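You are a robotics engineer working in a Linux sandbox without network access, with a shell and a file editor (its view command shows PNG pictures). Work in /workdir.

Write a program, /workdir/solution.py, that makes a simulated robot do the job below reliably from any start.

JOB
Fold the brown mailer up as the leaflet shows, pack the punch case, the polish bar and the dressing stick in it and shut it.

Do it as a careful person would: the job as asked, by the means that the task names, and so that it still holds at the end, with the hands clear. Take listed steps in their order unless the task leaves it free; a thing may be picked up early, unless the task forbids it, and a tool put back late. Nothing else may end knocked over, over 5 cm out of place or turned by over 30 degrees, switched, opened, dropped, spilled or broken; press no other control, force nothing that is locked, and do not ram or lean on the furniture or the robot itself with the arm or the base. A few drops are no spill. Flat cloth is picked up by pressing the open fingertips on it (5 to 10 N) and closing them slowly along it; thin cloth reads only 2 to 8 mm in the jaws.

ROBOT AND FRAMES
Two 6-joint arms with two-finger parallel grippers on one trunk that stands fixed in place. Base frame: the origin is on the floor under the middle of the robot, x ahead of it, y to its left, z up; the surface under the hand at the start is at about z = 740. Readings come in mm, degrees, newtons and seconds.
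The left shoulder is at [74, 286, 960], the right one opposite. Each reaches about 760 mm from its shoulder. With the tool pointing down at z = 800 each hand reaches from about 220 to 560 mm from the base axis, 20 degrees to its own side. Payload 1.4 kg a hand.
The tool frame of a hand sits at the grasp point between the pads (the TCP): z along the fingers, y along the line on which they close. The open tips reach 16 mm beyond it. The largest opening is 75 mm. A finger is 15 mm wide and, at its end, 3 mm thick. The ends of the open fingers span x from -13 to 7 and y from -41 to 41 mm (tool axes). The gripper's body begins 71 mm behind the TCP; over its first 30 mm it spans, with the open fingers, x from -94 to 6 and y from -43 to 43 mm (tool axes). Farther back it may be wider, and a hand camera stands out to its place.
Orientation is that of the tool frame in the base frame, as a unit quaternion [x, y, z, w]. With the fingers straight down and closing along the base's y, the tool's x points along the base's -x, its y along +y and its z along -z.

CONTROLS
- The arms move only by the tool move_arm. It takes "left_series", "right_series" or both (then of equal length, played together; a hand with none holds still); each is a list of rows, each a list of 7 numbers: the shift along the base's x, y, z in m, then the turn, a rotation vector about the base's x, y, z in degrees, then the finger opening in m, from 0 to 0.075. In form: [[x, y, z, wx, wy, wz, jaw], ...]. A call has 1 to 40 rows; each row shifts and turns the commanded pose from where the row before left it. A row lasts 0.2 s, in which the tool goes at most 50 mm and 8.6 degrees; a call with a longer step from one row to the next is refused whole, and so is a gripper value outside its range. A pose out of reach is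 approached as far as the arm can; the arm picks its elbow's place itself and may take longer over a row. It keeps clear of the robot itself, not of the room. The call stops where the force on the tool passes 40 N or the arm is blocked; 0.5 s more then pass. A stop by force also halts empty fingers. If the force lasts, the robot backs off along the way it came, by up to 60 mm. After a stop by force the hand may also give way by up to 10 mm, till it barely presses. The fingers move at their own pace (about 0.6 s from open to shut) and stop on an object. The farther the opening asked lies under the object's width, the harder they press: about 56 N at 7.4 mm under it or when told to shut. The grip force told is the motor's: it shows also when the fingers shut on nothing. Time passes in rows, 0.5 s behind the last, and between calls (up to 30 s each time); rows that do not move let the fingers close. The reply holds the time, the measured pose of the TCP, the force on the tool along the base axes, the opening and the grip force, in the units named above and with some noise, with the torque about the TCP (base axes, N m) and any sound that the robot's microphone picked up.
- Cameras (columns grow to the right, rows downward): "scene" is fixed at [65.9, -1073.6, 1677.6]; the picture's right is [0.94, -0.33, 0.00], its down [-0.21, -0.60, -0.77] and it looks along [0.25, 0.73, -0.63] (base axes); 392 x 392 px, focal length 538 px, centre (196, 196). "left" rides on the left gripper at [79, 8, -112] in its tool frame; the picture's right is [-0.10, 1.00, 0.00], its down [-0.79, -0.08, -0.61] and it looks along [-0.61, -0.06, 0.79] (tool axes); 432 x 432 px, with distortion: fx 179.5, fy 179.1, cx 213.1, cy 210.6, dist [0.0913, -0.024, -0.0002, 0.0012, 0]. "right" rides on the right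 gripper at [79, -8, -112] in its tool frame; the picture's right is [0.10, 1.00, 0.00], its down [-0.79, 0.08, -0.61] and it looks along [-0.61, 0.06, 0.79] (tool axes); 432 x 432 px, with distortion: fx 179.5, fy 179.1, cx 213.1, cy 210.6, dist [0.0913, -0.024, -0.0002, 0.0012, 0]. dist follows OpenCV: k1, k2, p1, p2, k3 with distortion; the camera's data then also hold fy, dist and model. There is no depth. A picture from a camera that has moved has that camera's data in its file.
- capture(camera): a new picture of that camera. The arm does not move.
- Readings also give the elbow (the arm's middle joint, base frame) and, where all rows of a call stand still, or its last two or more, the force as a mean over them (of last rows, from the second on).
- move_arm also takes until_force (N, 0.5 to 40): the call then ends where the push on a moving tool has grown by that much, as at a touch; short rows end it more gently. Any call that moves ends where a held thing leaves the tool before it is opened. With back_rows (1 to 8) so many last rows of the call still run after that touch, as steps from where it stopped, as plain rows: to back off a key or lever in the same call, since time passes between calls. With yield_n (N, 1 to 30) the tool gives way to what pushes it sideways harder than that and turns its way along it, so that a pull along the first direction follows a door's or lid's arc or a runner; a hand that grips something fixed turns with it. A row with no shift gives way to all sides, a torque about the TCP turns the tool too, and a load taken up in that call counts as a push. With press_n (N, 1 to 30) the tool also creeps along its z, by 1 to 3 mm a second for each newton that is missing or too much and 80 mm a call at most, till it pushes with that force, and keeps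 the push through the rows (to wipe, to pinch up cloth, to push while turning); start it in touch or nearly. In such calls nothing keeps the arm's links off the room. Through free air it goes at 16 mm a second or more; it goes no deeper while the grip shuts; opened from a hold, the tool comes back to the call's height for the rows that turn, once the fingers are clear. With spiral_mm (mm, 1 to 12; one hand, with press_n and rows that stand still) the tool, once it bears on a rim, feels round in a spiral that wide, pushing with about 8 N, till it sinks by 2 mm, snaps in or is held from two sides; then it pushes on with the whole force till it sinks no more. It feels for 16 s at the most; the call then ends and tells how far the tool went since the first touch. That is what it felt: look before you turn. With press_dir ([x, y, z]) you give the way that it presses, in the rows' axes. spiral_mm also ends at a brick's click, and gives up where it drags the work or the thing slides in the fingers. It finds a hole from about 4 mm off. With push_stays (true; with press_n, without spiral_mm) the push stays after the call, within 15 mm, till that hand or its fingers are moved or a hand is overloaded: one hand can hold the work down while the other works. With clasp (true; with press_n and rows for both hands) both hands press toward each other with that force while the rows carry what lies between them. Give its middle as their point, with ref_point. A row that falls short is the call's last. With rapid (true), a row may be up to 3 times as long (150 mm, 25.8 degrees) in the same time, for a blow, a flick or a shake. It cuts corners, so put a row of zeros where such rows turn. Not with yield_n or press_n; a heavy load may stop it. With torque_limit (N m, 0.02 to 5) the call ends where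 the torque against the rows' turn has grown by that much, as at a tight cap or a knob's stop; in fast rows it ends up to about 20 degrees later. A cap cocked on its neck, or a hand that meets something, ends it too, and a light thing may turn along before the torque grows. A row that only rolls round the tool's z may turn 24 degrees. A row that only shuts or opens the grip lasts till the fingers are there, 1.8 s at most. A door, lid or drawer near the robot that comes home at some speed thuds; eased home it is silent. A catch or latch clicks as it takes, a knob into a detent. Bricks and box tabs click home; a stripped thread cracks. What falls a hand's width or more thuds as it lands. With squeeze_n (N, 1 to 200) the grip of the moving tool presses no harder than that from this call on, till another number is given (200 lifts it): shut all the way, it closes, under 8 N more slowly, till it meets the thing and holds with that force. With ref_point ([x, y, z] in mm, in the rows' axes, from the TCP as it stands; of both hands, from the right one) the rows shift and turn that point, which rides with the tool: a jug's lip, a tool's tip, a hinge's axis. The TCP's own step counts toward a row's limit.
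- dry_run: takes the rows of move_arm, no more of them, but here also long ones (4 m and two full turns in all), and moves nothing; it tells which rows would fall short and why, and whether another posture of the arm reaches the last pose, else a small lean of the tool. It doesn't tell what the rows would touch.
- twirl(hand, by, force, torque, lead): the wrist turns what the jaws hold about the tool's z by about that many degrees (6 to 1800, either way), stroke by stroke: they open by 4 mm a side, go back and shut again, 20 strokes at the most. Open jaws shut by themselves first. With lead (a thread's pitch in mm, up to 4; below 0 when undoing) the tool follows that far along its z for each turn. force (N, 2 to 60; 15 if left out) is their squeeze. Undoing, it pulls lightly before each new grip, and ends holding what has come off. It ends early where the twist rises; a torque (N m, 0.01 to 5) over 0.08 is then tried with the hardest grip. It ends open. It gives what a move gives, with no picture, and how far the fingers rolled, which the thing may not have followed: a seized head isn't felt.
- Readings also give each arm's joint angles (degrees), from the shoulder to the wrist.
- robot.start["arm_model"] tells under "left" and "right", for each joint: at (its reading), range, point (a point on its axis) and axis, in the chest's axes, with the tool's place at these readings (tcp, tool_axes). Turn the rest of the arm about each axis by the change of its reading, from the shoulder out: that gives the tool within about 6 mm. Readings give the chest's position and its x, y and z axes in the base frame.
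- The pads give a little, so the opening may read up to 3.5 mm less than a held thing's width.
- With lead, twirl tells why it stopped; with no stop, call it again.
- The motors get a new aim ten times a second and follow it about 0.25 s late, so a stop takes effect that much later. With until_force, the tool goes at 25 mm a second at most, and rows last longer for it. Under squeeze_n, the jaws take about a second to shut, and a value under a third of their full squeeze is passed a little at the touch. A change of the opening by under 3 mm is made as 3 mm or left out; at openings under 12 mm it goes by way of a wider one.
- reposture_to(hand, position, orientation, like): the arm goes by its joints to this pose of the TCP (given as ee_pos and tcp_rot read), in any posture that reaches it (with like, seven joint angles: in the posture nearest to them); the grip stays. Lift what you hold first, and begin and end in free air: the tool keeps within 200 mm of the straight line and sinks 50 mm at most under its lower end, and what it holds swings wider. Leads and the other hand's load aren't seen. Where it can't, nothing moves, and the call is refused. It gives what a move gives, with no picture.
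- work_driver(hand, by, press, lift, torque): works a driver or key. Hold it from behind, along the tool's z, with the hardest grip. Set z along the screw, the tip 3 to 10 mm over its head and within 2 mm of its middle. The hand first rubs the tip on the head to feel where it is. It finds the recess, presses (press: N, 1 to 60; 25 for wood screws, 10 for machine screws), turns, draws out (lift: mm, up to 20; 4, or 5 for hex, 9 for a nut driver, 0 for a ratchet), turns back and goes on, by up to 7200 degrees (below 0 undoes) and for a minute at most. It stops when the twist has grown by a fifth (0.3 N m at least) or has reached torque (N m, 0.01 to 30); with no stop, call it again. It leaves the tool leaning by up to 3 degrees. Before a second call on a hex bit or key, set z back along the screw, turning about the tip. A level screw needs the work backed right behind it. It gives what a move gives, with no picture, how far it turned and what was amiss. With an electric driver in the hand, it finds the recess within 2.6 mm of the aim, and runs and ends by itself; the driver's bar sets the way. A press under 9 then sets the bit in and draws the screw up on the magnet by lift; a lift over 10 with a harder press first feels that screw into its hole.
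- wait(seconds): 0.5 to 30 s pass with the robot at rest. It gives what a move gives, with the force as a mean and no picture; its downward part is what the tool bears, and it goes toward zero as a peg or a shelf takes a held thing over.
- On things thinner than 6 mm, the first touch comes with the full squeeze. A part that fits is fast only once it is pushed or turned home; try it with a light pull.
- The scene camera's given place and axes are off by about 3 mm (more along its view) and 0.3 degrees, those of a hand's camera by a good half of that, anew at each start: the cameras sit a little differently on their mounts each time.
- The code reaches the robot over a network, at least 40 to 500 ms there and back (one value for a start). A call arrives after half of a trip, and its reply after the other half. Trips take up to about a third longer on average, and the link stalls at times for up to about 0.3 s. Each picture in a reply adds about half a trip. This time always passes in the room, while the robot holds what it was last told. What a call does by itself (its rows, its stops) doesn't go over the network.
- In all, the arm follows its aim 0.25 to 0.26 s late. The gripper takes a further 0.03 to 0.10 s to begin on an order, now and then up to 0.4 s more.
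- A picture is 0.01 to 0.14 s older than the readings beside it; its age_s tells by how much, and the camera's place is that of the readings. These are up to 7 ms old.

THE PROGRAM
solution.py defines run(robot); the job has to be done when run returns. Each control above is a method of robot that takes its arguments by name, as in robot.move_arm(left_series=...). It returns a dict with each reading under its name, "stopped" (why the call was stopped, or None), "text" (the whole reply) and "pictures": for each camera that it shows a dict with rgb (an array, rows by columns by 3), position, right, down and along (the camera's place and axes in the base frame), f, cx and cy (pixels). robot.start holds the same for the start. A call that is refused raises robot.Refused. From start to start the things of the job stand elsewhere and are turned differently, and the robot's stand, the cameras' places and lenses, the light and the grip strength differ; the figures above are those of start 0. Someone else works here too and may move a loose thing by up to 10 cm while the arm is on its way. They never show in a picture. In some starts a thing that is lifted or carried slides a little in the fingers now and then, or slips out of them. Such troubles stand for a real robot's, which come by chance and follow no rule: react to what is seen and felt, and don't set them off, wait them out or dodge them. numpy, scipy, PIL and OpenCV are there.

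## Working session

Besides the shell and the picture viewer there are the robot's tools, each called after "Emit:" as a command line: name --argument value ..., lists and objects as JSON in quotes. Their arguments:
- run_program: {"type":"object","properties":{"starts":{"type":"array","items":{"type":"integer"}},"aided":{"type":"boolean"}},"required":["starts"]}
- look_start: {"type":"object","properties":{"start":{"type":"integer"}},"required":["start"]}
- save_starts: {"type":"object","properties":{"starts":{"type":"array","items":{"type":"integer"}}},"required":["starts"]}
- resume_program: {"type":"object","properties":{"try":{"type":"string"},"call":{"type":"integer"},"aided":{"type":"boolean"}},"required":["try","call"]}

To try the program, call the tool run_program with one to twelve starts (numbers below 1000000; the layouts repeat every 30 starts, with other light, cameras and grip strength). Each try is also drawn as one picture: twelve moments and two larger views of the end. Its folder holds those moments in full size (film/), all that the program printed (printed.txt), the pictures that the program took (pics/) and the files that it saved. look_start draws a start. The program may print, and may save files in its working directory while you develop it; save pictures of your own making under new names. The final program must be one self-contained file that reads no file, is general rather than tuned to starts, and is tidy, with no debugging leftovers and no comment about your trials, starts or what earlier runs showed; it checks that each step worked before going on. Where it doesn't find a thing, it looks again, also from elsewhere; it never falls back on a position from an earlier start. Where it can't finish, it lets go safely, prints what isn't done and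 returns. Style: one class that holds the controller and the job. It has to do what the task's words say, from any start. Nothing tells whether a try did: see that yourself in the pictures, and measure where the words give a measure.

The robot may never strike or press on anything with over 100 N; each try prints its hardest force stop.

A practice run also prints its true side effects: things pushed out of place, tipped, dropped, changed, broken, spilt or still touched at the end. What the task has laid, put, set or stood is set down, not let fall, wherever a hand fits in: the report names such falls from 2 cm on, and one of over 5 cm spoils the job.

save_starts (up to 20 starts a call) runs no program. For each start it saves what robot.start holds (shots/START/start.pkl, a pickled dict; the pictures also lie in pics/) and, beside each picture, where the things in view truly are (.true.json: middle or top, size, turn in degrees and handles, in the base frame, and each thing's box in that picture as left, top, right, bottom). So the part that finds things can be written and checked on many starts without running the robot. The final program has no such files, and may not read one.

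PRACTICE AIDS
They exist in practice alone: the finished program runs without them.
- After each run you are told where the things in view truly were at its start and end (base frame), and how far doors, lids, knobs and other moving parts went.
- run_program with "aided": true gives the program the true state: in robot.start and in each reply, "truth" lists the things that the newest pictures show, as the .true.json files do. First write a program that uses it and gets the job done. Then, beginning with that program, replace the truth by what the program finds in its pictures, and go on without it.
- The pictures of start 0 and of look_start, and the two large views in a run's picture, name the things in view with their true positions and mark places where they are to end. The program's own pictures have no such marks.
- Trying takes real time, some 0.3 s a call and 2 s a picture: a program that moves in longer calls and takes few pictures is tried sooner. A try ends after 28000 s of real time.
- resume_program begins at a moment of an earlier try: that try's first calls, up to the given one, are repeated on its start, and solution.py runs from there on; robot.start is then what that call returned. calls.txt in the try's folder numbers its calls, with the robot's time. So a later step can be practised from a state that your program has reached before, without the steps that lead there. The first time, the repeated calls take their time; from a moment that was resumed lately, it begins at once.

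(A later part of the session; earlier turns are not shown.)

```bash
cd /workdir && cat src/d_eye.py src/f_pack.py src/g_job.py
```

```text
    # -------------------------------------------------------------------------------------- seeing

    def shoot(self, side):
        picture = self.robot.capture(camera=HAND[side])["pictures"][HAND[side]]
        tcp, axes = self.read_tool(side)
        return Shot(side, self.links(side), picture, axes.T @ (picture["position"] - tcp),
                    axes.T @ np.column_stack([picture["right"], picture["down"], picture["along"]]))

    def view(self, shot):
        return make_view(shot.picture, *true_camera(shot, self.error[shot.side]))

    def lookout(self, side):
        """Where a hand waits, with the mailer in its camera's view."""
        return posture(side, *LOOKOUTS[-1], 75)

    def both_to(self, spec):
        """Both hands to a posture, in free air."""
        self.travel(1, posture(1, *spec, 75), other=[posture(-1, *spec, 75)], hold=2)
        for side in SIDES:
            self.catch_up(side)

    def withdraw(self):
        self.both_to(LOOKOUTS[-1])

    def shots_from(self, postures):
        shots = []
        for spec in postures:
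            self.both_to(spec)
            shots += [self.shoot(side) for side in SIDES]
        if postures[-1] != LOOKOUTS[-1]:
            self.withdraw()
        return shots

    def calibrate(self, shots):
        """Finds the flat blank and the arms' errors.  Tells whether the pictures agree on them."""
        self.place = max((search_place([self.view(shot)], (340, 0, 0), FLAT, 200, 50) for shot in shots[:2]),
                         key=lambda found: found[1])[0]
        for reach in (60, 0):
            sightings = []
            for shot in shots:
                view = self.view(shot)
                taken = search_place([view], self.place, FLAT, reach, 12)[0] if reach else self.place
                view, information, agreeing = fit_camera(view, taken)
                if agreeing > 40:
                    sightings.append((shot, view, information, taken))
            if len(sightings) < len(shots) / 2:
                return False
            self.error, self.place, misses = fit_arms(sightings, self.error, self.place)
        return np.sum(misses < 6) > 0.7 * len(shots)

    def look(self, before, troubled=False):
        """Finds out what has come of a step: the angles it was to give, those before it, or others."""
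        fixed = [(part, side) for part in LOCKED for side in self.locked]
        changed = [name for name in CREASES if self.angles[name] != before[name]]
        guesses = [self.angles] + [before] * any(abs(self.angles[name] - before[name]) > 20 for name in changed)
        changed += [wall for wall in ("front", "back") if before[wall] > 5]
        views = []
        for postures in (LOOKOUTS, SEARCH):
            views = [self.view(shot) for shot in self.shots_from(postures)][::-1] + views
            unsure = [name for name in CREASES if name not in fixed and (troubled or name in changed)]
            _, place, angles = max((track_mailer(views, self.place, guess, unsure, fixed) for guess in guesses),
                                   key=lambda found: found[0])
            if outline_found(views, place, angles) > 0.45:
                self.place, self.angles = place, angles
                return
            troubled = True
        raise RuntimeError("the mailer is not to be seen")

    def side_of(self, name):
        return 1 if self.packs[name][1] > self.place[1] else -1

    def leaning_toward(self, side, point):
        """How the hand is turned to work at a point of the table: along the arm, and away from the mailer."""
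        out = point - arm_foot(side)[:2]
        aside = np.interp(side * (point[1] - self.place[1]), (180, 280), (35, 0)) * (self.angles["back"] > 30)
        return rz(bearing(*out)) @ ry(-np.interp(norm(out), (170, 300, 500, 625), (-20, 0, 15, 42))) @ rx(-side * aside)

    def sees_pack(self, name, side, pose):
        self.travel(side, pose, other=[self.lookout(-side)], hold=2)
        view, (_, width, height) = self.view(self.shoot(side)), PACKS[name]
        for on_side in (False, True)[:1 + (width < 2 * height)]:
            score, place = find_pack(view, name, self.floor, on_side)
            if score > 0.7:
                self.packs[name] = np.array(place)
                return True
        return False

    def look_for(self, name):
        """Finds a pack from above its last known place.  If it is not there, first from farther off."""
        def seen_from_above():
            side, point = self.side_of(name), self.packs[name][:2]
            point = point + 35 * unit(point - arm_foot(side)[:2])
            return self.sees_pack(name, side, drawn_back(hand_pose((*point, TABLE), self.leaning_toward(side, point), 75), 130))

        if not seen_from_above():
            sides = self.side_of(name), -self.side_of(name)
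            if not any(self.sees_pack(name, side, posture(side, *spec, 75)) for side in sides for spec in SEARCH):
                raise RuntimeError(f"the {name} is not to be seen")
            seen_from_above()

    def sees_inside(self, side, name, level):
        """Whether this pack's colour shows inside the box."""
        view, (turn, origin) = self.view(self.shoot(side)), mailer_frame(self.place)
        grid = np.stack(np.meshgrid(np.arange(-54, 55, 3), np.arange(-84, 85, 3), [level + PACKS[name][2]]), -1)
        return 9 * sample(paint(view, name), project(view, grid[:, :, 0] @ turn.T + origin)).sum() > 300


    # ------------------------------------------------------------------------------------- packing

    def needed_floor(self):
        """The cells that the mailer and the hands at work on it will sweep."""
        stops, outlines = [self.place, *self.stations.values()], []
        if len(self.locked) < 2:
            outlines.append(np.array([(-60, -315), (-60, 315), (75, 315), (75, -315)]) + stops[-1][:2])
        if self.angles["back"] < WALL_UP:
            middle = [name for name in PANELS if name == "base" or name[0] in ("outer", "top", "inner")]
            for start, end, names in zip(stops, stops[1:], (PANELS, PANELS, middle)):
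                for share in np.linspace(0, 1, 8):
                    outlines += footprint(start + share * (end - start), names)
        return on_map(outlines, 10) | (abs(CELLS[..., 1] - stops[-1][1]) < 170)

    def spot_for(self, name, packs):
        """The nearest place in easy reach and out of the way that a pack can be moved to, and how dear that is."""
        here, side = packs[name], self.side_of(name)
        others = [pack_outline(PACKS[other], place) for other, place in packs.items() if other != name]
        shape = np.uint8(on_map([pack_outline(PACKS[name], np.array([*CELLS[15, 15, :2], here[2]]))])[:31, :31])
        mailer = footprint(self.place, ["base"] if self.locked else PANELS)
        passable = cv2.erode(np.float32(self.floor & ~on_map(others + mailer)), shape)
        inside = cv2.erode(np.uint8(self.floor), np.ones((7, 7))) > 0
        free = cv2.erode(np.uint8(inside & ~self.needed_floor() & ~on_map(others, 22)), shape) > 0
        reach = norm((CELLS - arm_foot(side))[..., :2])
        spots = CELLS[free & (reach > 245) & (reach < 480) & (CELLS[..., 1] * side > 225)][:, :2]
        if not len(spots):
            return here, 1e4
        ways = here[:2] + np.linspace(0, 1, 30)[:, None] * (spots[:, None] - here[:2])
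        blocked = 1 - sample(passable, (ways - CELLS[0, 0, :2])[..., ::-1] / CELL).mean(1)
        costs = norm(spots - here[:2]) * (1 + 10 * blocked)
        return np.r_[spots[costs.argmin()], here[2]], costs.min()

    def pack_in_the_way(self):
        """The step that moves the first of the packs aside; None when the mailer has room."""
        plans = []
        for order in permutations(self.packs):
            packs, total = dict(self.packs), 0
            for name in order:
                packs[name], cost = self.spot_for(name, packs)
                total += cost
            plans.append((total, packs, order))
        _, spots, order = min(plans, key=lambda plan: plan[0])
        for name in order:
            if norm(spots[name] - self.packs[name]) > 16 and self.tries[f"move the {name} aside"] < 5:
                return f"move the {name} aside", lambda: self.shift_pack(name, spots[name])
        return None

    def shift_pack(self, name, spot):
        """Moves a pack in the jaws if the hand can stand upright over it, else under a fingertip."""
        reach = norm(self.packs[name][:2] - arm_foot(self.side_of(name))[:2])
        (self.carry_pack if 235 < reach < 490 else self.drag_pack)(name, spot)
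        self.look_for(name)

    def drag_pack(self, name, spot):
        """Slides a pack over the table with a fingertip on it, a little behind its middle lest it tip."""
        side, way, top = self.side_of(name), unit(spot[:2] - self.packs[name][:2]), PACKS[name][2]
        start, end = self.packs[name][:2] - 4 * way, spot[:2] - 4 * way

        def pose(point, height, press=0.0, pull=0.0):
            turn = self.leaning_toward(side, point)
            corner = np.clip(-1 + 100 * turn[2, 0], -9, 7)
            return hand_pose((*point, TABLE + height), turn, 0, (corner, 0, 16), np.r_[pull * way, -press])

        self.travel(side, drawn_back(pose(start, top), 70))
        self.move(side, pose(start, top + 10))
        self.settle(side)
        self.move(side, pose(start, top), pose(start, top - 3, 5), pose(start, top - 3, 5, 2), rows=3)
        for share in sweep(0, 1, 50 / norm(end - start)):
            point = start + share * (end - start)
            self.move(side, pose(point, top - 3, 5, 2), speed=12)
            if self.pose(side).tcp[2] < self.aim[side].tcp[2] - 7:
                break
        self.move(side, pose(point, top), pose(point, top + 15), drawn_back(pose(point, top), 70))
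        self.packs[name] = np.r_[point, spot[2]]

    def carry_pack(self, name, spot):
        """Lifts a pack just clear of the others and sets it down at a spot."""
        side, here = self.side_of(name), self.packs[name]
        pose = self.grip_pack(name, bearing(*((here + spot)[:2] / 2 - arm_foot(side)[:2])), 6)
        if pose:
            self.move(side, pose(self.packs[name], 30), pose(spot, 30), speed=20, hold=1)
            if self.holds(side, name):
                self.settle(side)
                self.move(side, pose(spot, 5), speed=8, hold=2)
                self.grip(side, PACKS[name][1] + 16)
                self.packs[name] = spot
            self.move(side, pose(spot, 25), pose(spot, 80), speed=25)

    def grip_pack(self, name, along, low):
        """Grips a pack across its width, the hand turned least from along and its tips low over the table.

        Returns the pose as a function of place and height; None if the pack has gone or is not held.
        """
        side, seen, wide = self.side_of(name), self.packs[name], PACKS[name][1] + 26
        along += (seen[2] - along + 90) % 180 - 90

        def pose(place, height, jaw=None):
            out = np.r_[place[:2] - arm_foot(side)[:2], 0]
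            nearer = unit(out) * np.interp(norm(out), (400, 495), (0, 0.8)) * max(0, height - 25)
            turn = rz(along + (place[2] - along + 90) % 180 - 90)
            return hand_pose(np.r_[place[:2], TABLE + height] - nearer, turn, jaw, ON_PACK)

        if not self.sees_pack(name, side, pose(seen, 80, wide)) or norm((self.packs[name] - seen)[:2]) > 20:
            return None
        here = self.packs[name]
        self.move(side, pose(here, 25))
        self.settle(side)
        self.move(side, pose(here, low), speed=12, hold=1)
        self.grip(side, 0, 20, 5)
        if self.holds(side, name):
            return pose
        self.grip(side, wide)
        self.move(side, pose(here, 25), pose(here, 80), speed=25)
        return None

    def holds(self, side, name):
        return 12 < self.opening(side) < PACKS[name][1] + 4

    def pack(self, name):
        """Lays a pack in the box, on those before it, where the hand has room beside the lid."""
        self.look_for(name)
        spot = self.spot_for(name, self.packs)[0]
        if norm(spot - self.packs[name]) > 16:
            self.shift_pack(name, spot)
        side, width, lean = self.side_of(name), PACKS[name][1], 13
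        level = 2 * HALF + sum(PACKS[other][2] for other in self.packed)

        def pose(above, jaw=None):
            turn = ry(-lean) @ rz(-90 * side)
            return drawn_back(self.at((12, 0, level + 3 + width / 2 * sin(lean)), turn, jaw, ON_PACK), above)

        way_in = [self.at((-30, 280 * side, 130), ry(-lean) @ rz(-50 * side), None, ON_PACK),
                  self.at((-50, 160 * side, 120), ry(-lean) @ rz(-70 * side), None, ON_PACK), pose(115 - level)]
        here = self.packs[name]
        over = self.grip_pack(name, bearing(*(here[:2] - arm_foot(side)[:2])) - 12 * side, 3)
        if not over:
            return
        self.move(side, over(self.packs[name], 18), over(here, 110), speed=25, hold=1)
        if not self.holds(side, name):
            return
        self.travel(side, *way_in)
        if self.holds(side, name):
            self.move(side, pose(12), speed=25)
            self.settle(side)
            self.move(side, pose(-1), speed=5, hold=2)
            self.grip(side, width + 10, hold=4)
            self.move(side, pose(110 - level), speed=25, hold=1)
        if self.sees_inside(side, name, level):
            self.packed.append(name)
            del self.packs[name]
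        self.travel(side, self.at((-40, 160 * side, 140), ry(-lean) @ rz(-60 * side)))

    # ------------------------------------------------------------------------------------- the job

    def get_ready(self):
        """Finds the blank, the arms' errors, the free table and the packs, and chooses where to work."""
        for _ in range(3):
            shots = self.shots_from(SURVEY)
            if self.calibrate(shots):
                break
        else:
            raise RuntimeError("the flat mailer is not to be seen")
        views = [self.view(shot) for shot in shots]
        self.floor = map_floor(views, self.place)
        for name in PACKS:
            score, self.packs[name] = max(find_pack(view, name, self.floor) for view in views)
            self.packs[name] = np.array(self.packs[name] if score > 0.6 else self.place)
            self.look_for(name)
        ahead = CELLS[:, 0, 0][self.floor[:, abs(CELLS[0, :, 1]) < 150].mean(1) > 0.6]
        edge, end = ahead[0], ahead[np.argmax(np.diff(ahead, append=9999) > 30)]
        taken = CELLS[0, :, 1][self.floor[abs(CELLS[:, 0, 0] - 395) < 70].mean(0) < 0.7]
        middle = max(0, taken[taken < 0].max(initial=-600) + 340) + min(0, taken[taken > 0].min(initial=600) - 320)
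        self.lead = side = 1 if self.place[1] - 3 * self.place[2] + 10 * middle > 0 else -1
        swing = np.interp(end, (640, 690), (32, 22))
        self.stations = {"front": np.array([max(min(385, end - 340 + swing), edge + 135), 40 * side, -swing * side]),
                         "back": np.array([max(min(355, end - 322), edge + 70), 45 * side, -4 * side]),
                         "sides": np.array([390, middle, 0])}

    def at_station(self, station, what, action):
        """The step itself if the blank lies where it is done, else the slide that takes it there."""
        off = self.place - self.stations[station]
        if norm(off[:2]) < 16 and abs(off[2]) < 4.5:
            return what, action
        shift = self.carry_to if self.angles["front"] > WALL_UP else self.slide_to
        return f"take the blank to where I {what}", lambda: shift(self.stations[station])

    def with_room(self, what, action):
        """A step that needs the table free beside the mailer.  If it has failed, a pack may lie there."""
        check = "see whether there is room to " + what
        if self.tries[check] < self.tries[what]:
            return check, lambda: [self.look_for(name) for name in PACKS]
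        return self.pack_in_the_way() or self.at_station("sides", what, action)

    def note_locks(self):
        """A side wall is locked when it stays up by itself, and has clicked or been pressed twice."""
        for side in SIDES:
            pressed = side in self.clicked or self.tries[f"roll the {HAND[side]} wall in"] > 1
            if pressed and side not in self.locked and self.angles["outer", side] > 80:
                self.locked.append(side)
                self.angles.update({(part, side): angle for part, angle in LOCKED.items()})

    def next_step(self):
        """The first step of the leaflet that is not done as things stand: its name and how it is done."""
        angles = self.angles
        for wall, side in product(("front", "back"), SIDES):
            if not self.locked and 35 < angles[wall] < WALL_UP + 6 and angles[wall + " ear", side] > 50:
                return f"stand the {wall} wall up", lambda: self.stand_wall(side, wall)
        if not self.locked and angles["front"] < WALL_UP:
            if angles["front"] >= 6:
                return self.at_station("front", "raise the front wall", self.raise_front)
            return self.pack_in_the_way() or self.at_station("front", "crease the front wall", self.crease_front)
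        if not self.locked and angles["back"] < WALL_UP:
            return self.at_station("back", "raise the back wall", self.raise_back)
        loose = [side for side in SIDES if side not in self.locked]
        for side in loose:
            if min(angles["front ear", side], angles["back ear", side]) < EAR_IN:
                return self.at_station("sides", f"fold the {HAND[side]} ears in", lambda: self.fold_ears(side))
        for side in loose:
            if angles["outer", side] + angles["top", side] + angles["inner", side] < 10:
                return self.with_room(f"crease the {HAND[side]} wall", lambda: self.crease_side(side))
        if loose:
            side, rolling = loose[-1], f"roll the {HAND[loose[-1]]} wall in"
            if not self.locked and angles["front"] < 82 and self.tries["stand the front wall up"] <= self.tries[rolling]:
                return "stand the front wall up", lambda: self.stand_wall(-side, "front")
            return self.with_room(rolling, lambda: self.roll_side(side))
        if not self.tries["seat the first wall"]:
            return self.at_station("sides", "seat the first wall", lambda: self.seat_side(self.locked[0]))
        for name in PACKS:
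            if name not in self.packed:
                return self.at_station("sides", "pack the " + name, lambda: self.pack(name))
        if angles["lid"] > LID_SHUT:
            return None
        for side in SIDES:
            if angles["wing", side] < WING_IN:
                return self.at_station("sides", f"bend the {HAND[side]} wing", lambda: self.fold_wing(side))
        if angles["tuck"] < 28:
            return self.at_station("sides", "bend the tuck flap", self.bend_tuck)
        return "shut the lid", self.shut_lid

    def let_go(self):
        """Takes the load off both hands, opens them and draws them clear, the one that holds the mailer last."""
        for side in (self.busy, -self.busy):
            self.take_over(side)
            here = self.aim[side]
            if here.tcp[2] < TABLE + 170 or self.opening(side) > 1:
                self.grip(side, min(75, self.opening(side) + 25))
                self.move(side, drawn_back(self.aim[side], 90), speed=20)

    def work(self):
        """Does step after step, each time the first that the pictures show as not done."""
        self.get_ready()
        while step := self.next_step():
            (what, action), before, troubled = step, dict(self.angles), False
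            self.tries[what] += 1
            if self.tries[what] > 7:
                raise RuntimeError(f"I cannot {what}")
            try:
                action()
            except (RuntimeError, self.robot.Refused) as trouble:
                print(f"Trouble as I {what}: {trouble}")
                troubled = True
                self.let_go()
            self.withdraw()
            self.look(before, troubled)
            self.note_locks()

    def undone(self):
        jobs = ["fold the mailer up"] * (len(self.locked) < 2)
        jobs += [f"pack the {name}" for name in PACKS if name not in self.packed]
        return ", ".join(jobs + ["shut the mailer"])

    def run(self):
        try:
            self.work()
            print("The mailer is folded up, packed and shut.")
        except (RuntimeError, self.robot.Refused) as trouble:
            print(f"I stop because {trouble}. Not done: {self.undone()}.")
            with suppress(RuntimeError, self.robot.Refused):
                self.let_go()
                self.withdraw()


def run(robot):
    Packer(robot).run()
```

```bash
cd /workdir && cat dv/dev.py dv/r2.py v/j.py mk.sh res.sh sm.sh mv.sh v/sub.py; ls runs | tail -12
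```

```text
import pickle, builtins, time, traceback, sys
np.set_printoptions(precision=1, suppress=True, linewidth=200)
_LOG = []
def log(*a):
    _LOG or _LOG.append(open('log.txt', 'w')); builtins.print(*a, file=_LOG[0], flush=True)
def short(n): return n if isinstance(n, str) else 'lr'[n[1] < 0] + ''.join(w[:2] for w in n[0].split())
def crease_of(name):
    side = 1 if 'left' in name else -1 if 'right' in name else 0
    for key in ('front ear', 'back ear', 'wing', 'outer', 'top', 'inner', 'tuck', 'lid', 'front', 'back'):
        if key in name: return (key, side) if side else key
def read_truth(things):
    T = {t['name']: t for t in things}; m = T.get('brown mailer')
    place = m and np.array([*m['centre'][:2], (m['yaw'] + 270) % 360 - 180])
    angles = {crease_of(n): t['now'] for n, t in T.items() if 'now' in t and 'mailer' in n}
    packs = {n: np.array([*t['centre'], t['yaw'], t['tilt']]) for n, t in T.items() if n in PACKS}
    return place, angles, packs, m and m['tilt']
class Spy:
    def __init__(s, robot): s.r = robot; s.start = robot.start; s.Refused = robot.Refused; s.n = 0; s.place = None; s.angles = dict(FLAT); s.packs = {}; s.told = dict(FLAT); s.toldplace = np.zeros(3); s.t = 0; s.take(s.start)
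    def take(s, r):
        s.t = r.get('time', s.t)
        if 'truth' not in r: return
        place, angles, packs, tilt = read_truth(r['truth']); s.angles.update(angles); s.packs.update(packs); s.tilt = tilt
        if place is not None: s.place = place
        ch = [f'{short(k)}={v:.0f}' for k, v in s.angles.items() if abs(v - s.told[k]) > 2.5]
        s.told.update({k: v for k, v in s.angles.items() if abs(v - s.told[k]) > 2.5})
        if s.place is not None and abs((s.place - s.toldplace) * [1, 1, 2]).max() > 3: s.toldplace = s.place; ch.append(f'm={s.place.astype(int)}')
        if tilt and tilt > 3: ch.append(f'tilt={tilt}')
        if ch: log(f'   > {s.n}', *ch)
    def __getattr__(s, name):
        def call(**k):
            r = getattr(s.r, name)(**k); s.n += 1; s.take(r)
            extra = [l[:110] for l in r['text'].split('\n') if l and not l.startswith(('stops so far', 'left_', 'right_', 'chest', 'time', 'left joints', 'right joints'))]
            if name != 'capture' and extra: log(f'   !! {s.n}', extra)
            return r
        return call
class Dev(Packer):
    def __init__(s, robot):
        s.record = []; s.lag = []; s.scenes = []; s.looks = []; s.gauge = None; s.states = {}; s.moves = open('moves.txt', 'w'); super().__init__(Spy(robot))
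    def shoot(s, side):
        shot = super().shoot(side); r = s.robot
        s.record.append(dict(n=r.n, side=side, q=shot[1], mount=shot[3:], meta={k: v for k, v in shot[2].items() if k != 'rgb'}, png=cv2.imencode('.png', shot[2]['rgb'])[1], truth=(r.place, dict(r.angles), dict(r.packs)), belief=(s.place.copy(), dict(s.angles)), error=s.error, jaw=s.opening(side), where=[f.name for f in traceback.extract_stack()[-7:-1]]))
        return shot
    def travel(s, side, *a, **k):
        super().travel(side, *a, **k)
        if k.get('hold'): s.lag += [(h, s.joints_to(h, s.aim[h]), s.joints(h), s.trend[h].copy()) for h in (SIDES if k.get('other') else [side])]
    EXTRA = [(440, 150, 1010, 14, 12, 0, 75), (360, 230, 930, 10, 22, -75, 75), (290, 130, 900, 25, 15, -20, 75)]
    def calibrate(s, shots):
        ok = super().calibrate(shots); s.gauge = s.robot.place is not None and (s.place.copy(), s.robot.place.copy()); log('cal', ok, s.place, s.robot.place); return ok
    def mapped(s, p):
        a, b = s.gauge; d = a[2] - b[2]; return np.r_[rz(d)[:2, :2] @ (p[:2] - b[:2]) + a[:2], p[2] + d]
    STOP, LIMIT, SNAP, SNAPCAM = (), 9, (), ()
    KEEP = 'error aim sent trend trim clicks place angles packs packed clicked locked lead stations floor tries gauge'.split()
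    def snapshot(s):
        d = {k: getattr(s, k) for k in s.KEEP}; d['aim'] = {h: tuple(p) for h, p in s.aim.items()}; r = s.robot
        s.states[r.n] = pickle.dumps((d, (r.n, r.place, r.angles, r.packs)))
    def restore(s, blob):
        import base64, zlib
        d, (r) = pickle.loads(zlib.decompress(base64.b64decode(blob))); s.__dict__.update(d); s.aim = {h: Pose(*p) for h, p in s.aim.items()}
        s.robot.n, s.robot.place, s.robot.angles, s.robot.packs = r; s.get_ready = lambda: None
    def play(s, steps, squeeze=None):
        st = [f for f in traceback.extract_stack()[:-1] if f.name not in ('move', 'travel', 'play', 'work', '<lambda>', 'both', 'run')]
        try: super().play(steps, squeeze)
        finally:
            back = rz(-s.place[2]); out = []
            for h in steps:
                p, a = s.pose(h), steps[h][-1]; tip = lambda p: back @ (p.tcp + p.axes @ TIP - mailer_frame(s.place)[1])
                out.append(f"{HAND[h][0]} at{tip(a).round().astype(int)} e{tip(p) - tip(a)} r{(back @ rot_vector(p.axes @ a.axes.T)).round().astype(int)} F{(back @ s.reading[HAND[h] + '_force']).round().astype(int)} j{s.opening(h):.1f}/{s.reading[HAND[h] + '_gripper_force']:.0f}")
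            s.moves.write(re.sub(r'\[ ', '[', re.sub(' +', ' ', f"{s.robot.n} {st[-1].name}:{st[-1].lineno} " + ' '.join(out))) + '\n'); s.moves.flush()
        if st[-1].name in s.SNAP:
            for h in s.SNAPCAM or steps: s.shoot(h) if h else s.scene()
    def next_step(s):
        s.snapshot(); st = super().next_step(); log(f'== {s.robot.n} t={s.robot.t:.0f}', st and st[0])
        return None if st and (any(w in st[0] for w in s.STOP) or s.tries[st[0]] >= s.LIMIT) else st
    def look_for(s, name):
        super().look_for(name); t = s.robot.packs.get(name); log('   pack', name[:5], s.packs[name], 'true', t)
    def sees_pack(s, name, side, pose):
        was = s.packs[name]; ok = super().sees_pack(name, side, pose); t = s.robot.packs.get(name)
        if traceback.extract_stack()[-2].name == 'grip_pack': log('   pack hover', name[:5], ok, s.packs[name] - was, t is not None and s.gauge and s.packs[name] - s.mapped(t[[0, 1, 3]]))
        return ok
    def scene(s):
        p = s.robot.capture(camera='scene')['pictures']['scene']
        s.scenes.append(dict(n=s.robot.n, meta={k: v for k, v in p.items() if k != 'rgb'}, png=cv2.imencode('.png', p['rgb'])[1]))
    def look(s, before, troubled=False):
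        first = len(s.record); was = s.place; t = time.process_time()
        try: super().look(before, troubled)
        finally:
            r = s.robot; aided = r.place is not None; truth = s.mapped(r.place) if aided and s.gauge else s.place
            if aided: off = ' '.join(f'{short(n)}={v:.0f}({r.angles[n]:.0f})' for n, v in s.angles.items() if abs(v - r.angles[n]) > (2.5 if n in ('front', 'back') else 5) and n[1] not in s.locked)
            else: off = ' '.join(f'{short(n)}={v:.0f}' for n, v in s.angles.items() if abs(v - before[n]) > 2.5)
            log('   look', s.place, 'off truth', s.place - truth, 'at', s.place.round().astype(int), off, f'again{len(s.record) - first}' * (len(s.record) - first > 6))
            s.looks.append(dict(first=first, count=len(s.record) - first, place=s.place, truth=truth, locked=list(s.locked), packed=list(s.packed), before=before, angles=dict(s.angles), cpu=time.process_time() - t)); s.save()
    def save(s): pickle.dump(dict(record=s.record, lag=s.lag, error=s.error, scenes=s.scenes, looks=s.looks, gauge=s.gauge, floor=s.floor, stations=s.stations, lead=s.lead, states=s.states), open('rec.pkl', 'wb'))
def run(robot):
    d = Dev(robot)
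    try:
        if 'STATE' in globals(): d.restore(STATE)
        else: d.scene()
        job(d); log('DONE', dict(d.tries))
    except Exception: log(traceback.format_exc()[-300:]); d.let_go()
    finally: d.save()
def job(d): d.work()
def job(d): d.LIMIT=5; d.work()
#!/bin/bash
cd /workdir; cat "$@" > solution.py; python3 -c "import ast;ast.parse(open('solution.py').read())"
#!/bin/bash
# res.sh RUN CALL [extra files]: build for resume_program
cd /workdir; python3 -c "
import pickle,zlib,base64
R=pickle.load(open('runs/$1/rec.pkl','rb')); print('STATE =',repr(base64.b64encode(zlib.compress(R['states'][$2])).decode()))" > v/state.py
./mk.sh src/*.py dv/dev.py dv/r2.py v/state.py "${@:3}"
#!/bin/bash
# sm.sh PREFIX: one line of steps for each try, with the tracker's misses
cd /workdir; python3 - $1 <<'PY'
import sys,re,glob,itertools
S={'take the blank to where I ':'>','move the ':'s:',' aside':'','see whether there is room to ':'?','crease the front wall':'CF','raise the front wall':'RF','raise the back wall':'RB','fold the left ears in':'EL','fold the right ears in':'ER','stand the front wall up':'SF','stand the back wall up':'SB','crease the left wall':'CL','crease the right wall':'CR','seat the first wall':'SEAT','roll the right wall in':'WR','roll the left wall in':'WL','pack the ':'p:','bend the left wing':'GL','bend the right wing':'GR','bend the tuck flap':'T','shut the lid':'LID','punch case':'pu','polish bar':'po','dressing stick':'dr'}
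for d in sorted(glob.glob(f'runs/{sys.argv[1]}*')):
    out=[]; last=''
    for l in open(d+'/log.txt'):
        if m:=re.match(r'== (\d+) t=(\d+) (.*)',l):
            w=m[3]
            for a,b in S.items(): w=w.replace(a,b)
            out.append(f'{w}@{m[1]}')
        elif m:=re.match(r' +look .*off truth \[(.*)\] at \[.*\] (.*)',l):
            e=[float(x) for x in m[1].split()]
            if len(sys.argv)<3 and m[2].strip() and '(' in m[2] or 'again' in m[2]: out[-1]+='{'+m[2].strip()+'}'
        elif not re.match(r' +(>|!!|pack)|cal|DONE',l): last=l.strip()[:100] or last
    print(d[5:],' '.join(out),last,open(d+'/printed.txt').read().strip()[:400].replace('\n',' | '))
PY
#!/bin/bash
# mv.sh RUN a b: moves and truth changes between two calls
cd /workdir; (cat runs/$1/moves.txt; grep -E '^ +(>|!!)' runs/$1/log.txt | sed -E 's/^ +(>|!!) ([0-9]+)/\2   =>/' | cut -c1-120) | awk -v a=$2 -v b=$3 '$1>=a && $1<=b' | sort -s -n -k1,1
def sub(f,*pairs):
    f='/workdir/'+f; s=open(f).read()
    for a,b in zip(pairs[::2],pairs[1::2]):
        assert a in s,(f,a); s=s.replace(a,b)
    open(f,'w').write(s)
def put(f,first,after,text):
    f='/workdir/'+f; s=open(f).read(); a=s.index(first); b=s.index(after,a+1) if after else len(s); open(f,'w').write(s[:a]+text+s[b:])
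108_start53
109_start53
110_start53
111_start48
112_start53
113_start53
114_start48
114_start53
114_start54
114_start55
114_start56
114_start57
```

```bash
cd /workdir && cp -r src bak/src_114 && ./sm.sh 114 x; ./mv.sh 114_start53 395 480 | cut -c1-170
```

```text
114_start48 s:pu@47 s:po@71 s:po@90 s:dr@112 >CF@134 >CF@150 CF@166 RF@184 RF@203 >RB@229 RB@245 RB@262 >EL@287 EL@303 ER@329 CL@354 CR@372 SF@390 WR@407{rfrea=81(90) rbaea=80(90) rto=97(89) rin=83(90)} WL@451{lfrea=81(90) lbaea=81(90) lto=77(90) lin=100(89)} SEAT@486 p:pu@508 p:po@536 p:dr@564 p:dr@583 GL@611 GR@634 T@654 LID@676{tuck=82(88)} None@698  Trouble as I raise the front wall: the arm was stopped: stopped in row 8 (right hand): the arm was blocked; the commanded pose is now the measured one
114_start53 s:pu@47 s:po@67 s:po@89 s:dr@116 >CF@141 >CF@157 CF@173 RF@191 >RB@217 RB@233 >EL@261 EL@277 SF@308 ER@325 SF@351 CL@368 CR@386 WR@406{rto=43(36) rin=69(74)} ?WR@459{rto=42(36)} WR@475{rbaea=82(90) rto=89(71) rin=91(108)} WL@524{lfrea=82(90) lto=92(86) lin=65(93)} >SEAT@558 >SEAT@573{again14} RuntimeError: the mailer is not to be seen 
114_start54 s:pu@47 s:po@71 >CF@93 >CF@109 CF@125 RF@143 RF@167 >RB@191 RB@207 RB@224 >EL@249 EL@265 ER@292 CL@317 CR@336 SF@355 WR@372 SF@425 ?WR@442 WR@458{rfrea=104(90) rbaea=100(90) rto=71(80) rin=105(99)} WL@508{lfrea=83(90) lbaea=82(90) lto=59(90) lin=43(89)} SEAT@544 p:pu@567 p:po@597 p:dr@625 GL@652 GR@673 T@695 LID@719 None@743  Trouble as I raise the front wall: the arm was stopped: stopped in row 3 (left hand): the force on the tool passed its limit at 40 N (the readings are from after the stop); the commanded pose is now the measured one
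114_start55 s:pu@47 s:dr@71 >CF@88 CF@104 CF@124 CF@144 CF@163 CF@182 CF@201  Trouble as I crease the front wall: the arm was stopped: stopped in row 3 (right hand): the force on the tool passed its limit at 43 N (the readings are from after the stop); the commanded pose is now the measured one | Trouble as I crease the front wall: the arm was stopped: stopped in row 6 (right hand): the force on the tool passed its limit at 44 N (the readings are from after the stop); the com
114_start56 s:po@47 s:po@72 >CF@94 >CF@110 CF@126 RF@144 >RB@170 RB@186 >EL@212 EL@228 ER@253 SB@278 CL@295 CR@313 SF@331 WR@348{rfrea=81(90) rbaea=82(90) rto=67(89) rin=108(90)} WL@384{lfrea=81(90) lbaea=97(90) lto=77(90) lin=111(90)} SEAT@418 p:pu@441 p:po@469 p:dr@496 GL@522 GR@544 T@564 LID@586 None@608  
114_start57 s:pu@47 s:pu@70 s:po@92 s:po@111 s:dr@137 >CF@159 >CF@175 CF@191 RF@209 >RB@235 RB@251 >EL@276 EL@292 ER@320 CL@346 CR@364 SB@382 SF@399 WR@416{rfrea=76(90) rbaea=104(90) rwi=4(36) rto=71(63) rin=64(71)} SF@471{rfrea=78(89) rbaea=104(90) rwi=28(36) rto=70(61) rin=63(71)} ?WR@488{rfrea=79(89) rbaea=104(90) rto=70(61) rin=63(71)} >WR@504{rfrea=79(89) rbaea=104(90) rto=69(59) rin=61(71)} WR@520{rfrea=80(89) rbaea=81(90) rto=65(53) rin=65(76)} >WL@568 WL@584{lfrea=82(90) lbaea=80(90) lto=56(90) lin=83(90)} >SEAT@619 SEAT@635 >p:pu@654 p:pu@670 p:po@701 p:dr@730 GL@759 GR@781 T@803 LID@826 None@848  Trouble as I seat the first wall: the arm was stopped: stopped in row 5 (right hand): the arm was blocked (hand on something outside); the commanded pose is now the measured one
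395 crease_side:1239 r at[-35 -209 28] e[1. -0.7 2.1] r[-1 0 0] F[1 1 -2] j75.0/0
395   => rfrea=87 rin=13
396 crease_side:1240 r at[-34 -218 51] e[-0.1 0.8 0.9] r[0 0 0] F[-5 0 0] j75.0/0
397 both_to:806 l at[-21 189 190] e[-0.9 -1.2 0.3] r[0 0 0] F[-3 -1 0] j74.5/0 r at[-22 -191 190] e[-1.5 2.5 1.2] r[0 0 0] F[0 1 0] j75.0/0
398 both_to:806 l at[-30 229 190] e[1.2 2.7 1.4] r[0 0 0] F[1 1 0] j74.5/0 r at[-32 -231 190] e[-0.2 -1.2 1.1] r[0 0 0] F[1 0 0] j75.0/0
401 both_to:806 l at[-101 129 160] e[0.6 -0.7 1.1] r[0 0 0] F[2 -1 1] j74.5/0 r at[-102 -131 160] e[1.6 1.5 2. ] r[0 0 0] F[1 1 1] j75.0/0
404 both_to:806 l at[-21 189 190] e[-1.1 -0.3 0.8] r[0 0 0] F[-3 -1 0] j74.5/0 r at[-22 -191 190] e[-1.1 -0.4 2.2] r[0 0 0] F[-2 1 0] j75.0/0
407 roll_side:1211 r at[9 -270 60] e[0.8 -0.4 -0.3] r[0 0 0] F[-6 6 1] j0.0/40
408 take_ear:1140 l at[14 96 105] e[0.4 1.4 -3.2] r[0 0 0] F[-5 5 0] j39.6/0
409 take_ear:1141 l at[42 96 52] e[-1.2 -0.1 -0.2] r[0 0 0] F[-6 3 1] j39.6/0
410 grip:787 l at[42 96 52] e[0.8 -0.9 -0.7] r[0 0 0] F[0 0 0] j2.5/24
410   => lbaea=90
411 set_wall:1146 l at[34 96 48] e[1.8 -0.6 0.1] r[0 0 0] F[3 0 5] j2.3/24
411   => back=75
412 grip:787 l at[34 96 48] e[1.8 -0.6 0.1] r[0 0 0] F[1 0 3] j2.3/23
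413 lift_side:1187 r at[9 -262 7] e[-2.5 -0.6 -3.3] r[0 0 0] F[0 0 2] j0.0/41
414 lift_side:1188 r at[9 -235 6] e[1.2 -4.1 -2.6] r[0 0 -1] F[4 -6 -3] j0.0/41
415 lift_side:1189 r at[12 -102 127] e[0.2 0.2 -1.9] r[0 0 0] F[0 -3 0] j0.0/40
415   => lbaea=95 rou=73 rto=8 rin=29 m=[388  17  -2]
416 set_wall:1146 l at[22 96 40] e[5.5 1.2 4. ] r[0 -1 1] F[1 -1 4] j2.3/24
416   => back=86
417 grip:787 l at[22 96 40] e[5.4 1.1 4. ] r[0 -1 1] F[2 0 4] j2.3/24
418 lift_side:1193 r at[21 -128 102] e[-1.7 3.8 -2.3] r[0 0 0] F[1 0 1] j75.0/0
418   => rou=79 rin=26
419 lift_side:1194 r at[13 -76 46] e[2.1 0.4 -1.2] r[0 0 0] F[-4 -2 4] j53.6/1
419   => rbaea=89 rou=88 rto=43 rin=86
420 roll_side:1218 r at[12 -96 20] e[7.6 12.4 20.4] r[3 -2 -1] F[-6 -2 13] j23.0/47
420   => rto=38 rin=117 m=[391  16   0]
421 grip:787 r at[12 -96 20] e[7.7 12.3 20.4] r[2 -2 -1] F[-4 0 12] j22.8/45
422 press_tabs:1250 r at[10 -95 17] e[11.3 9. 23.5] r[2 -3 -1] F[-4 -1 11] j19.1/49
422   => rto=42
423 press_tabs:1251 r at[10 -95 13] e[11. 8.6 26.5] r[1 -3 0] F[-9 -3 21] j18.4/44
424 press_tabs:1253 r at[10 -95 36] e[9.8 7.7 4.1] r[1 -3 -1] F[-2 0 6] j18.2/44
424   => rto=44
425 press_tabs:1253 r at[10 -95 36] e[8.5 7.4 2.5] r[1 -2 0] F[0 2 12] j17.9/42
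426 press_tabs:1253 r at[10 -95 34] e[7.4 6.8 2.5] r[1 -2 -1] F[-3 1 21] j17.0/38
427 press_tabs:1253 r at[10 -95 33] e[5. 3.3 0.3] r[0 -2 -1] F[-3 2 24] j12.4/29
427   => rto=52 rin=120
428 press_tabs:1256 r at[10 -95 12] e[11. 6.3 25.5] r[1 -3 -1] F[-10 -6 17] j12.9/31
429 grip:787 r at[10 -95 12] e[10.9 5. 24.9] r[0 -3 -1] F[-8 -4 19] j8.7/55
429   => rfrea=90 rto=56
430 press_tabs:1250 r at[10 -95 17] e[14.7 8.3 20.5] r[1 -4 -1] F[-4 -2 9] j17.0/29
430   => lbaea=92 rto=49 rin=117
431 press_tabs:1251 r at[10 -95 13] e[15.3 6. 25.5] r[0 -5 0] F[0 0 0] j8.3/48
431   => rto=55 rin=124
431   => ['stopped in row 4 (right hand): the held thing left the tool; the commanded pose is now the measured one']
432 press_tabs:1253 r at[10 -95 34] e[13.1 4.8 1.1] r[0 -3 0] F[0 2 6] j8.3/49
433 press_tabs:1253 r at[10 -95 32] e[12. 4.4 2.8] r[0 -3 0] F[-2 -1 14] j8.3/48
434 press_tabs:1253 r at[10 -95 30] e[9.8 3. 1.4] r[0 -3 0] F[1 2 19] j8.1/48
435 press_tabs:1253 r at[10 -95 28] e[9. 2.4 1.8] r[0 -3 0] F[-1 0 24] j8.1/48
436 press_tabs:1256 r at[10 -95 12] e[14.7 5.4 23.3] r[0 -4 0] F[-7 -3 19] j8.1/48
437 grip:787 r at[10 -95 12] e[15. 5.3 23.5] r[1 -4 0] F[-5 -2 19] j8.1/55
438 press_tabs:1250 r at[10 -95 17] e[13.2 6.3 14.3] r[1 -4 0] F[-3 -1 4] j14.5/2
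438   => rto=52 rin=121
439 press_tabs:1251 r at[10 -95 13] e[6.7 6.4 3.1] r[1 -2 0] F[3 1 3] j13.1/2
439   => rto=55
440 press_tabs:1253 r at[10 -95 12] e[6. 5. 2.2] r[1 -1 0] F[1 1 11] j9.7/5
440   => rto=58
441 press_tabs:1253 r at[10 -95 10] e[4.4 4.7 2.4] r[1 -1 0] F[3 2 19] j9.2/4
442 press_tabs:1253 r at[10 -95 9] e[3. 2.8 1.7] r[1 -1 0] F[-1 -1 22] j9.2/3
442   => rto=62 rin=117
443 press_tabs:1253 r at[10 -95 7] e[-0. 0.9 -0.9] r[0 0 0] F[0 0 27] j9.2/4
443   => rto=66 rin=114
444 press_tabs:1256 r at[10 -95 12] e[7.1 3.7 2.9] r[1 -1 0] F[1 1 1] j9.2/3
445 roll_side:1229 r at[17 -80 63] e[-10.7 -4.9 -14.2] r[-2 2 0] F[1 1 1] j65.5/1
445   => rou=82 rto=39 rin=78
446 grip:787 r at[17 -80 63] e[-10.4 -5.8 -14.4] r[-1 3 0] F[0 1 2] j74.8/0
446   => rfrea=87
447 roll_side:1232 r at[-39 -134 126] e[-2.5 0.6 -1. ] r[0 0 0] F[3 1 -1] j74.8/0
447   => rfrea=84 rou=52 rin=74
448 grip:787 l at[22 96 40] e[5.9 2.3 4.5] r[0 -1 2] F[-1 0 0] j40.5/0
448   => back=80 lbaea=86
449 leave_ear:1151 l at[-19 96 84] e[21.4 -4.5 17.6] r[-2 -5 2] F[5 -3 -1] j40.5/0
450 both_to:806 l at[-21 189 190] e[17.6 -4.2 17. ] r[0 -2 4] F[-2 -2 -1] j75.0/0 r at[-22 -191 190] e[-2. 1.9 -1.6] r[0 0 0] F[-2 0 -1] j74.8/0
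450   => rbaea=87
451 both_to:806 l at[-31 230 190] e[2.2 0.2 0.1] r[0 0 0] F[2 0 -1] j75.0/0 r at[-32 -230 190] e[-2.5 -0. -1.2] r[0 1 0] F[2 0 1] j74.8/0
454 both_to:806 l at[-101 130 160] e[1.3 -1. -0.2] r[0 0 0] F[2 0 1] j75.0/0 r at[-102 -130 160] e[-1.1 -1.3 -1.8] r[0 0 0] F[3 1 1] j74.8/0
457 both_to:806 l at[-21 189 190] e[0.4 -0.7 -1.6] r[0 0 0] F[-2 0 -1] j75.0/0 r at[-22 -191 190] e[-0.9 2.2 -1.1] r[0 0 0] F[-1 1 1] j74.8/0
460 sees_pack:867 l at[142 333 123] e[-0.7 -0.4 0. ] r[0 0 0] F[-3 0 -1] j75.0/0 r at[-16 -195 190] e[-0.3 1. -2. ] r[0 0 0] F[-2 0 0] j74.8/0
462 sees_pack:867 r at[148 -344 123] e[1. 2.3 2.5] r[0 0 0] F[-3 1 0] j74.8/0 l at[-21 185 190] e[-0.1 0.6 0. ] r[0 0 0] F[3 1 1] j75.0/0
464 sees_pack:867 r at[-8 -380 130] e[1.7 -1.7 -0.2] r[0 0 0] F[3 0 1] j74.8/0 l at[-21 185 190] e[-0.2 0.6 0. ] r[0 0 0] F[3 1 0] j75.0/0
466 both_to:806 l at[-21 185 190] e[-0.3 0.5 0. ] r[0 0 0] F[3 2 0] j75.0/0 r at[-16 -195 190] e[-0. -1.1 -2.4] r[0 0 0] F[3 0 1] j74.8/0
467 both_to:806 l at[-32 225 190] e[1.7 0.5 1.5] r[0 0 0] F[2 0 0] j75.0/0 r at[-26 -235 190] e[-1.7 -0.3 0.1] r[0 0 0] F[2 -1 1] j74.8/0
470 both_to:806 l at[-100 124 160] e[1.7 -0.4 0.3] r[0 0 0] F[0 0 0] j75.0/0 r at[-97 -136 160] e[0.5 -0.4 1.3] r[0 0 0] F[2 1 0] j74.8/0
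473 both_to:806 l at[-21 185 190] e[-0.9 0.2 -0.8] r[0 0 0] F[-2 -1 -2] j75.0/0 r at[-16 -195 190] e[0.3 -0.9 0.2] r[0 0 0] F[-2 0 -1] j74.8/0
476 roll_side:1211 r at[14 -294 92] e[-0.5 0.4 1.4] r[0 0 0] F[-6 4 0] j74.8/0
477 take_ear:1140 l at[-1 96 98] e[-0.1 1.5 -0.6] r[0 1 0] F[1 1 2] j40.0/0
478 take_ear:1141 l at[33 96 48] e[0.4 -1.1 0. ] r[0 0 0] F[-4 1 2] j40.0/0
479 grip:787 l at[33 96 48] e[2.5 -1.7 0.5] r[0 0 0] F[1 0 2] j2.5/14
479   => lbaea=90
480 set_wall:1146 l at[22 96 40] e[4.9 -1.9 3.5] r[-1 0 0] F[2 -1 3] j2.5/14
480   => back=89
```

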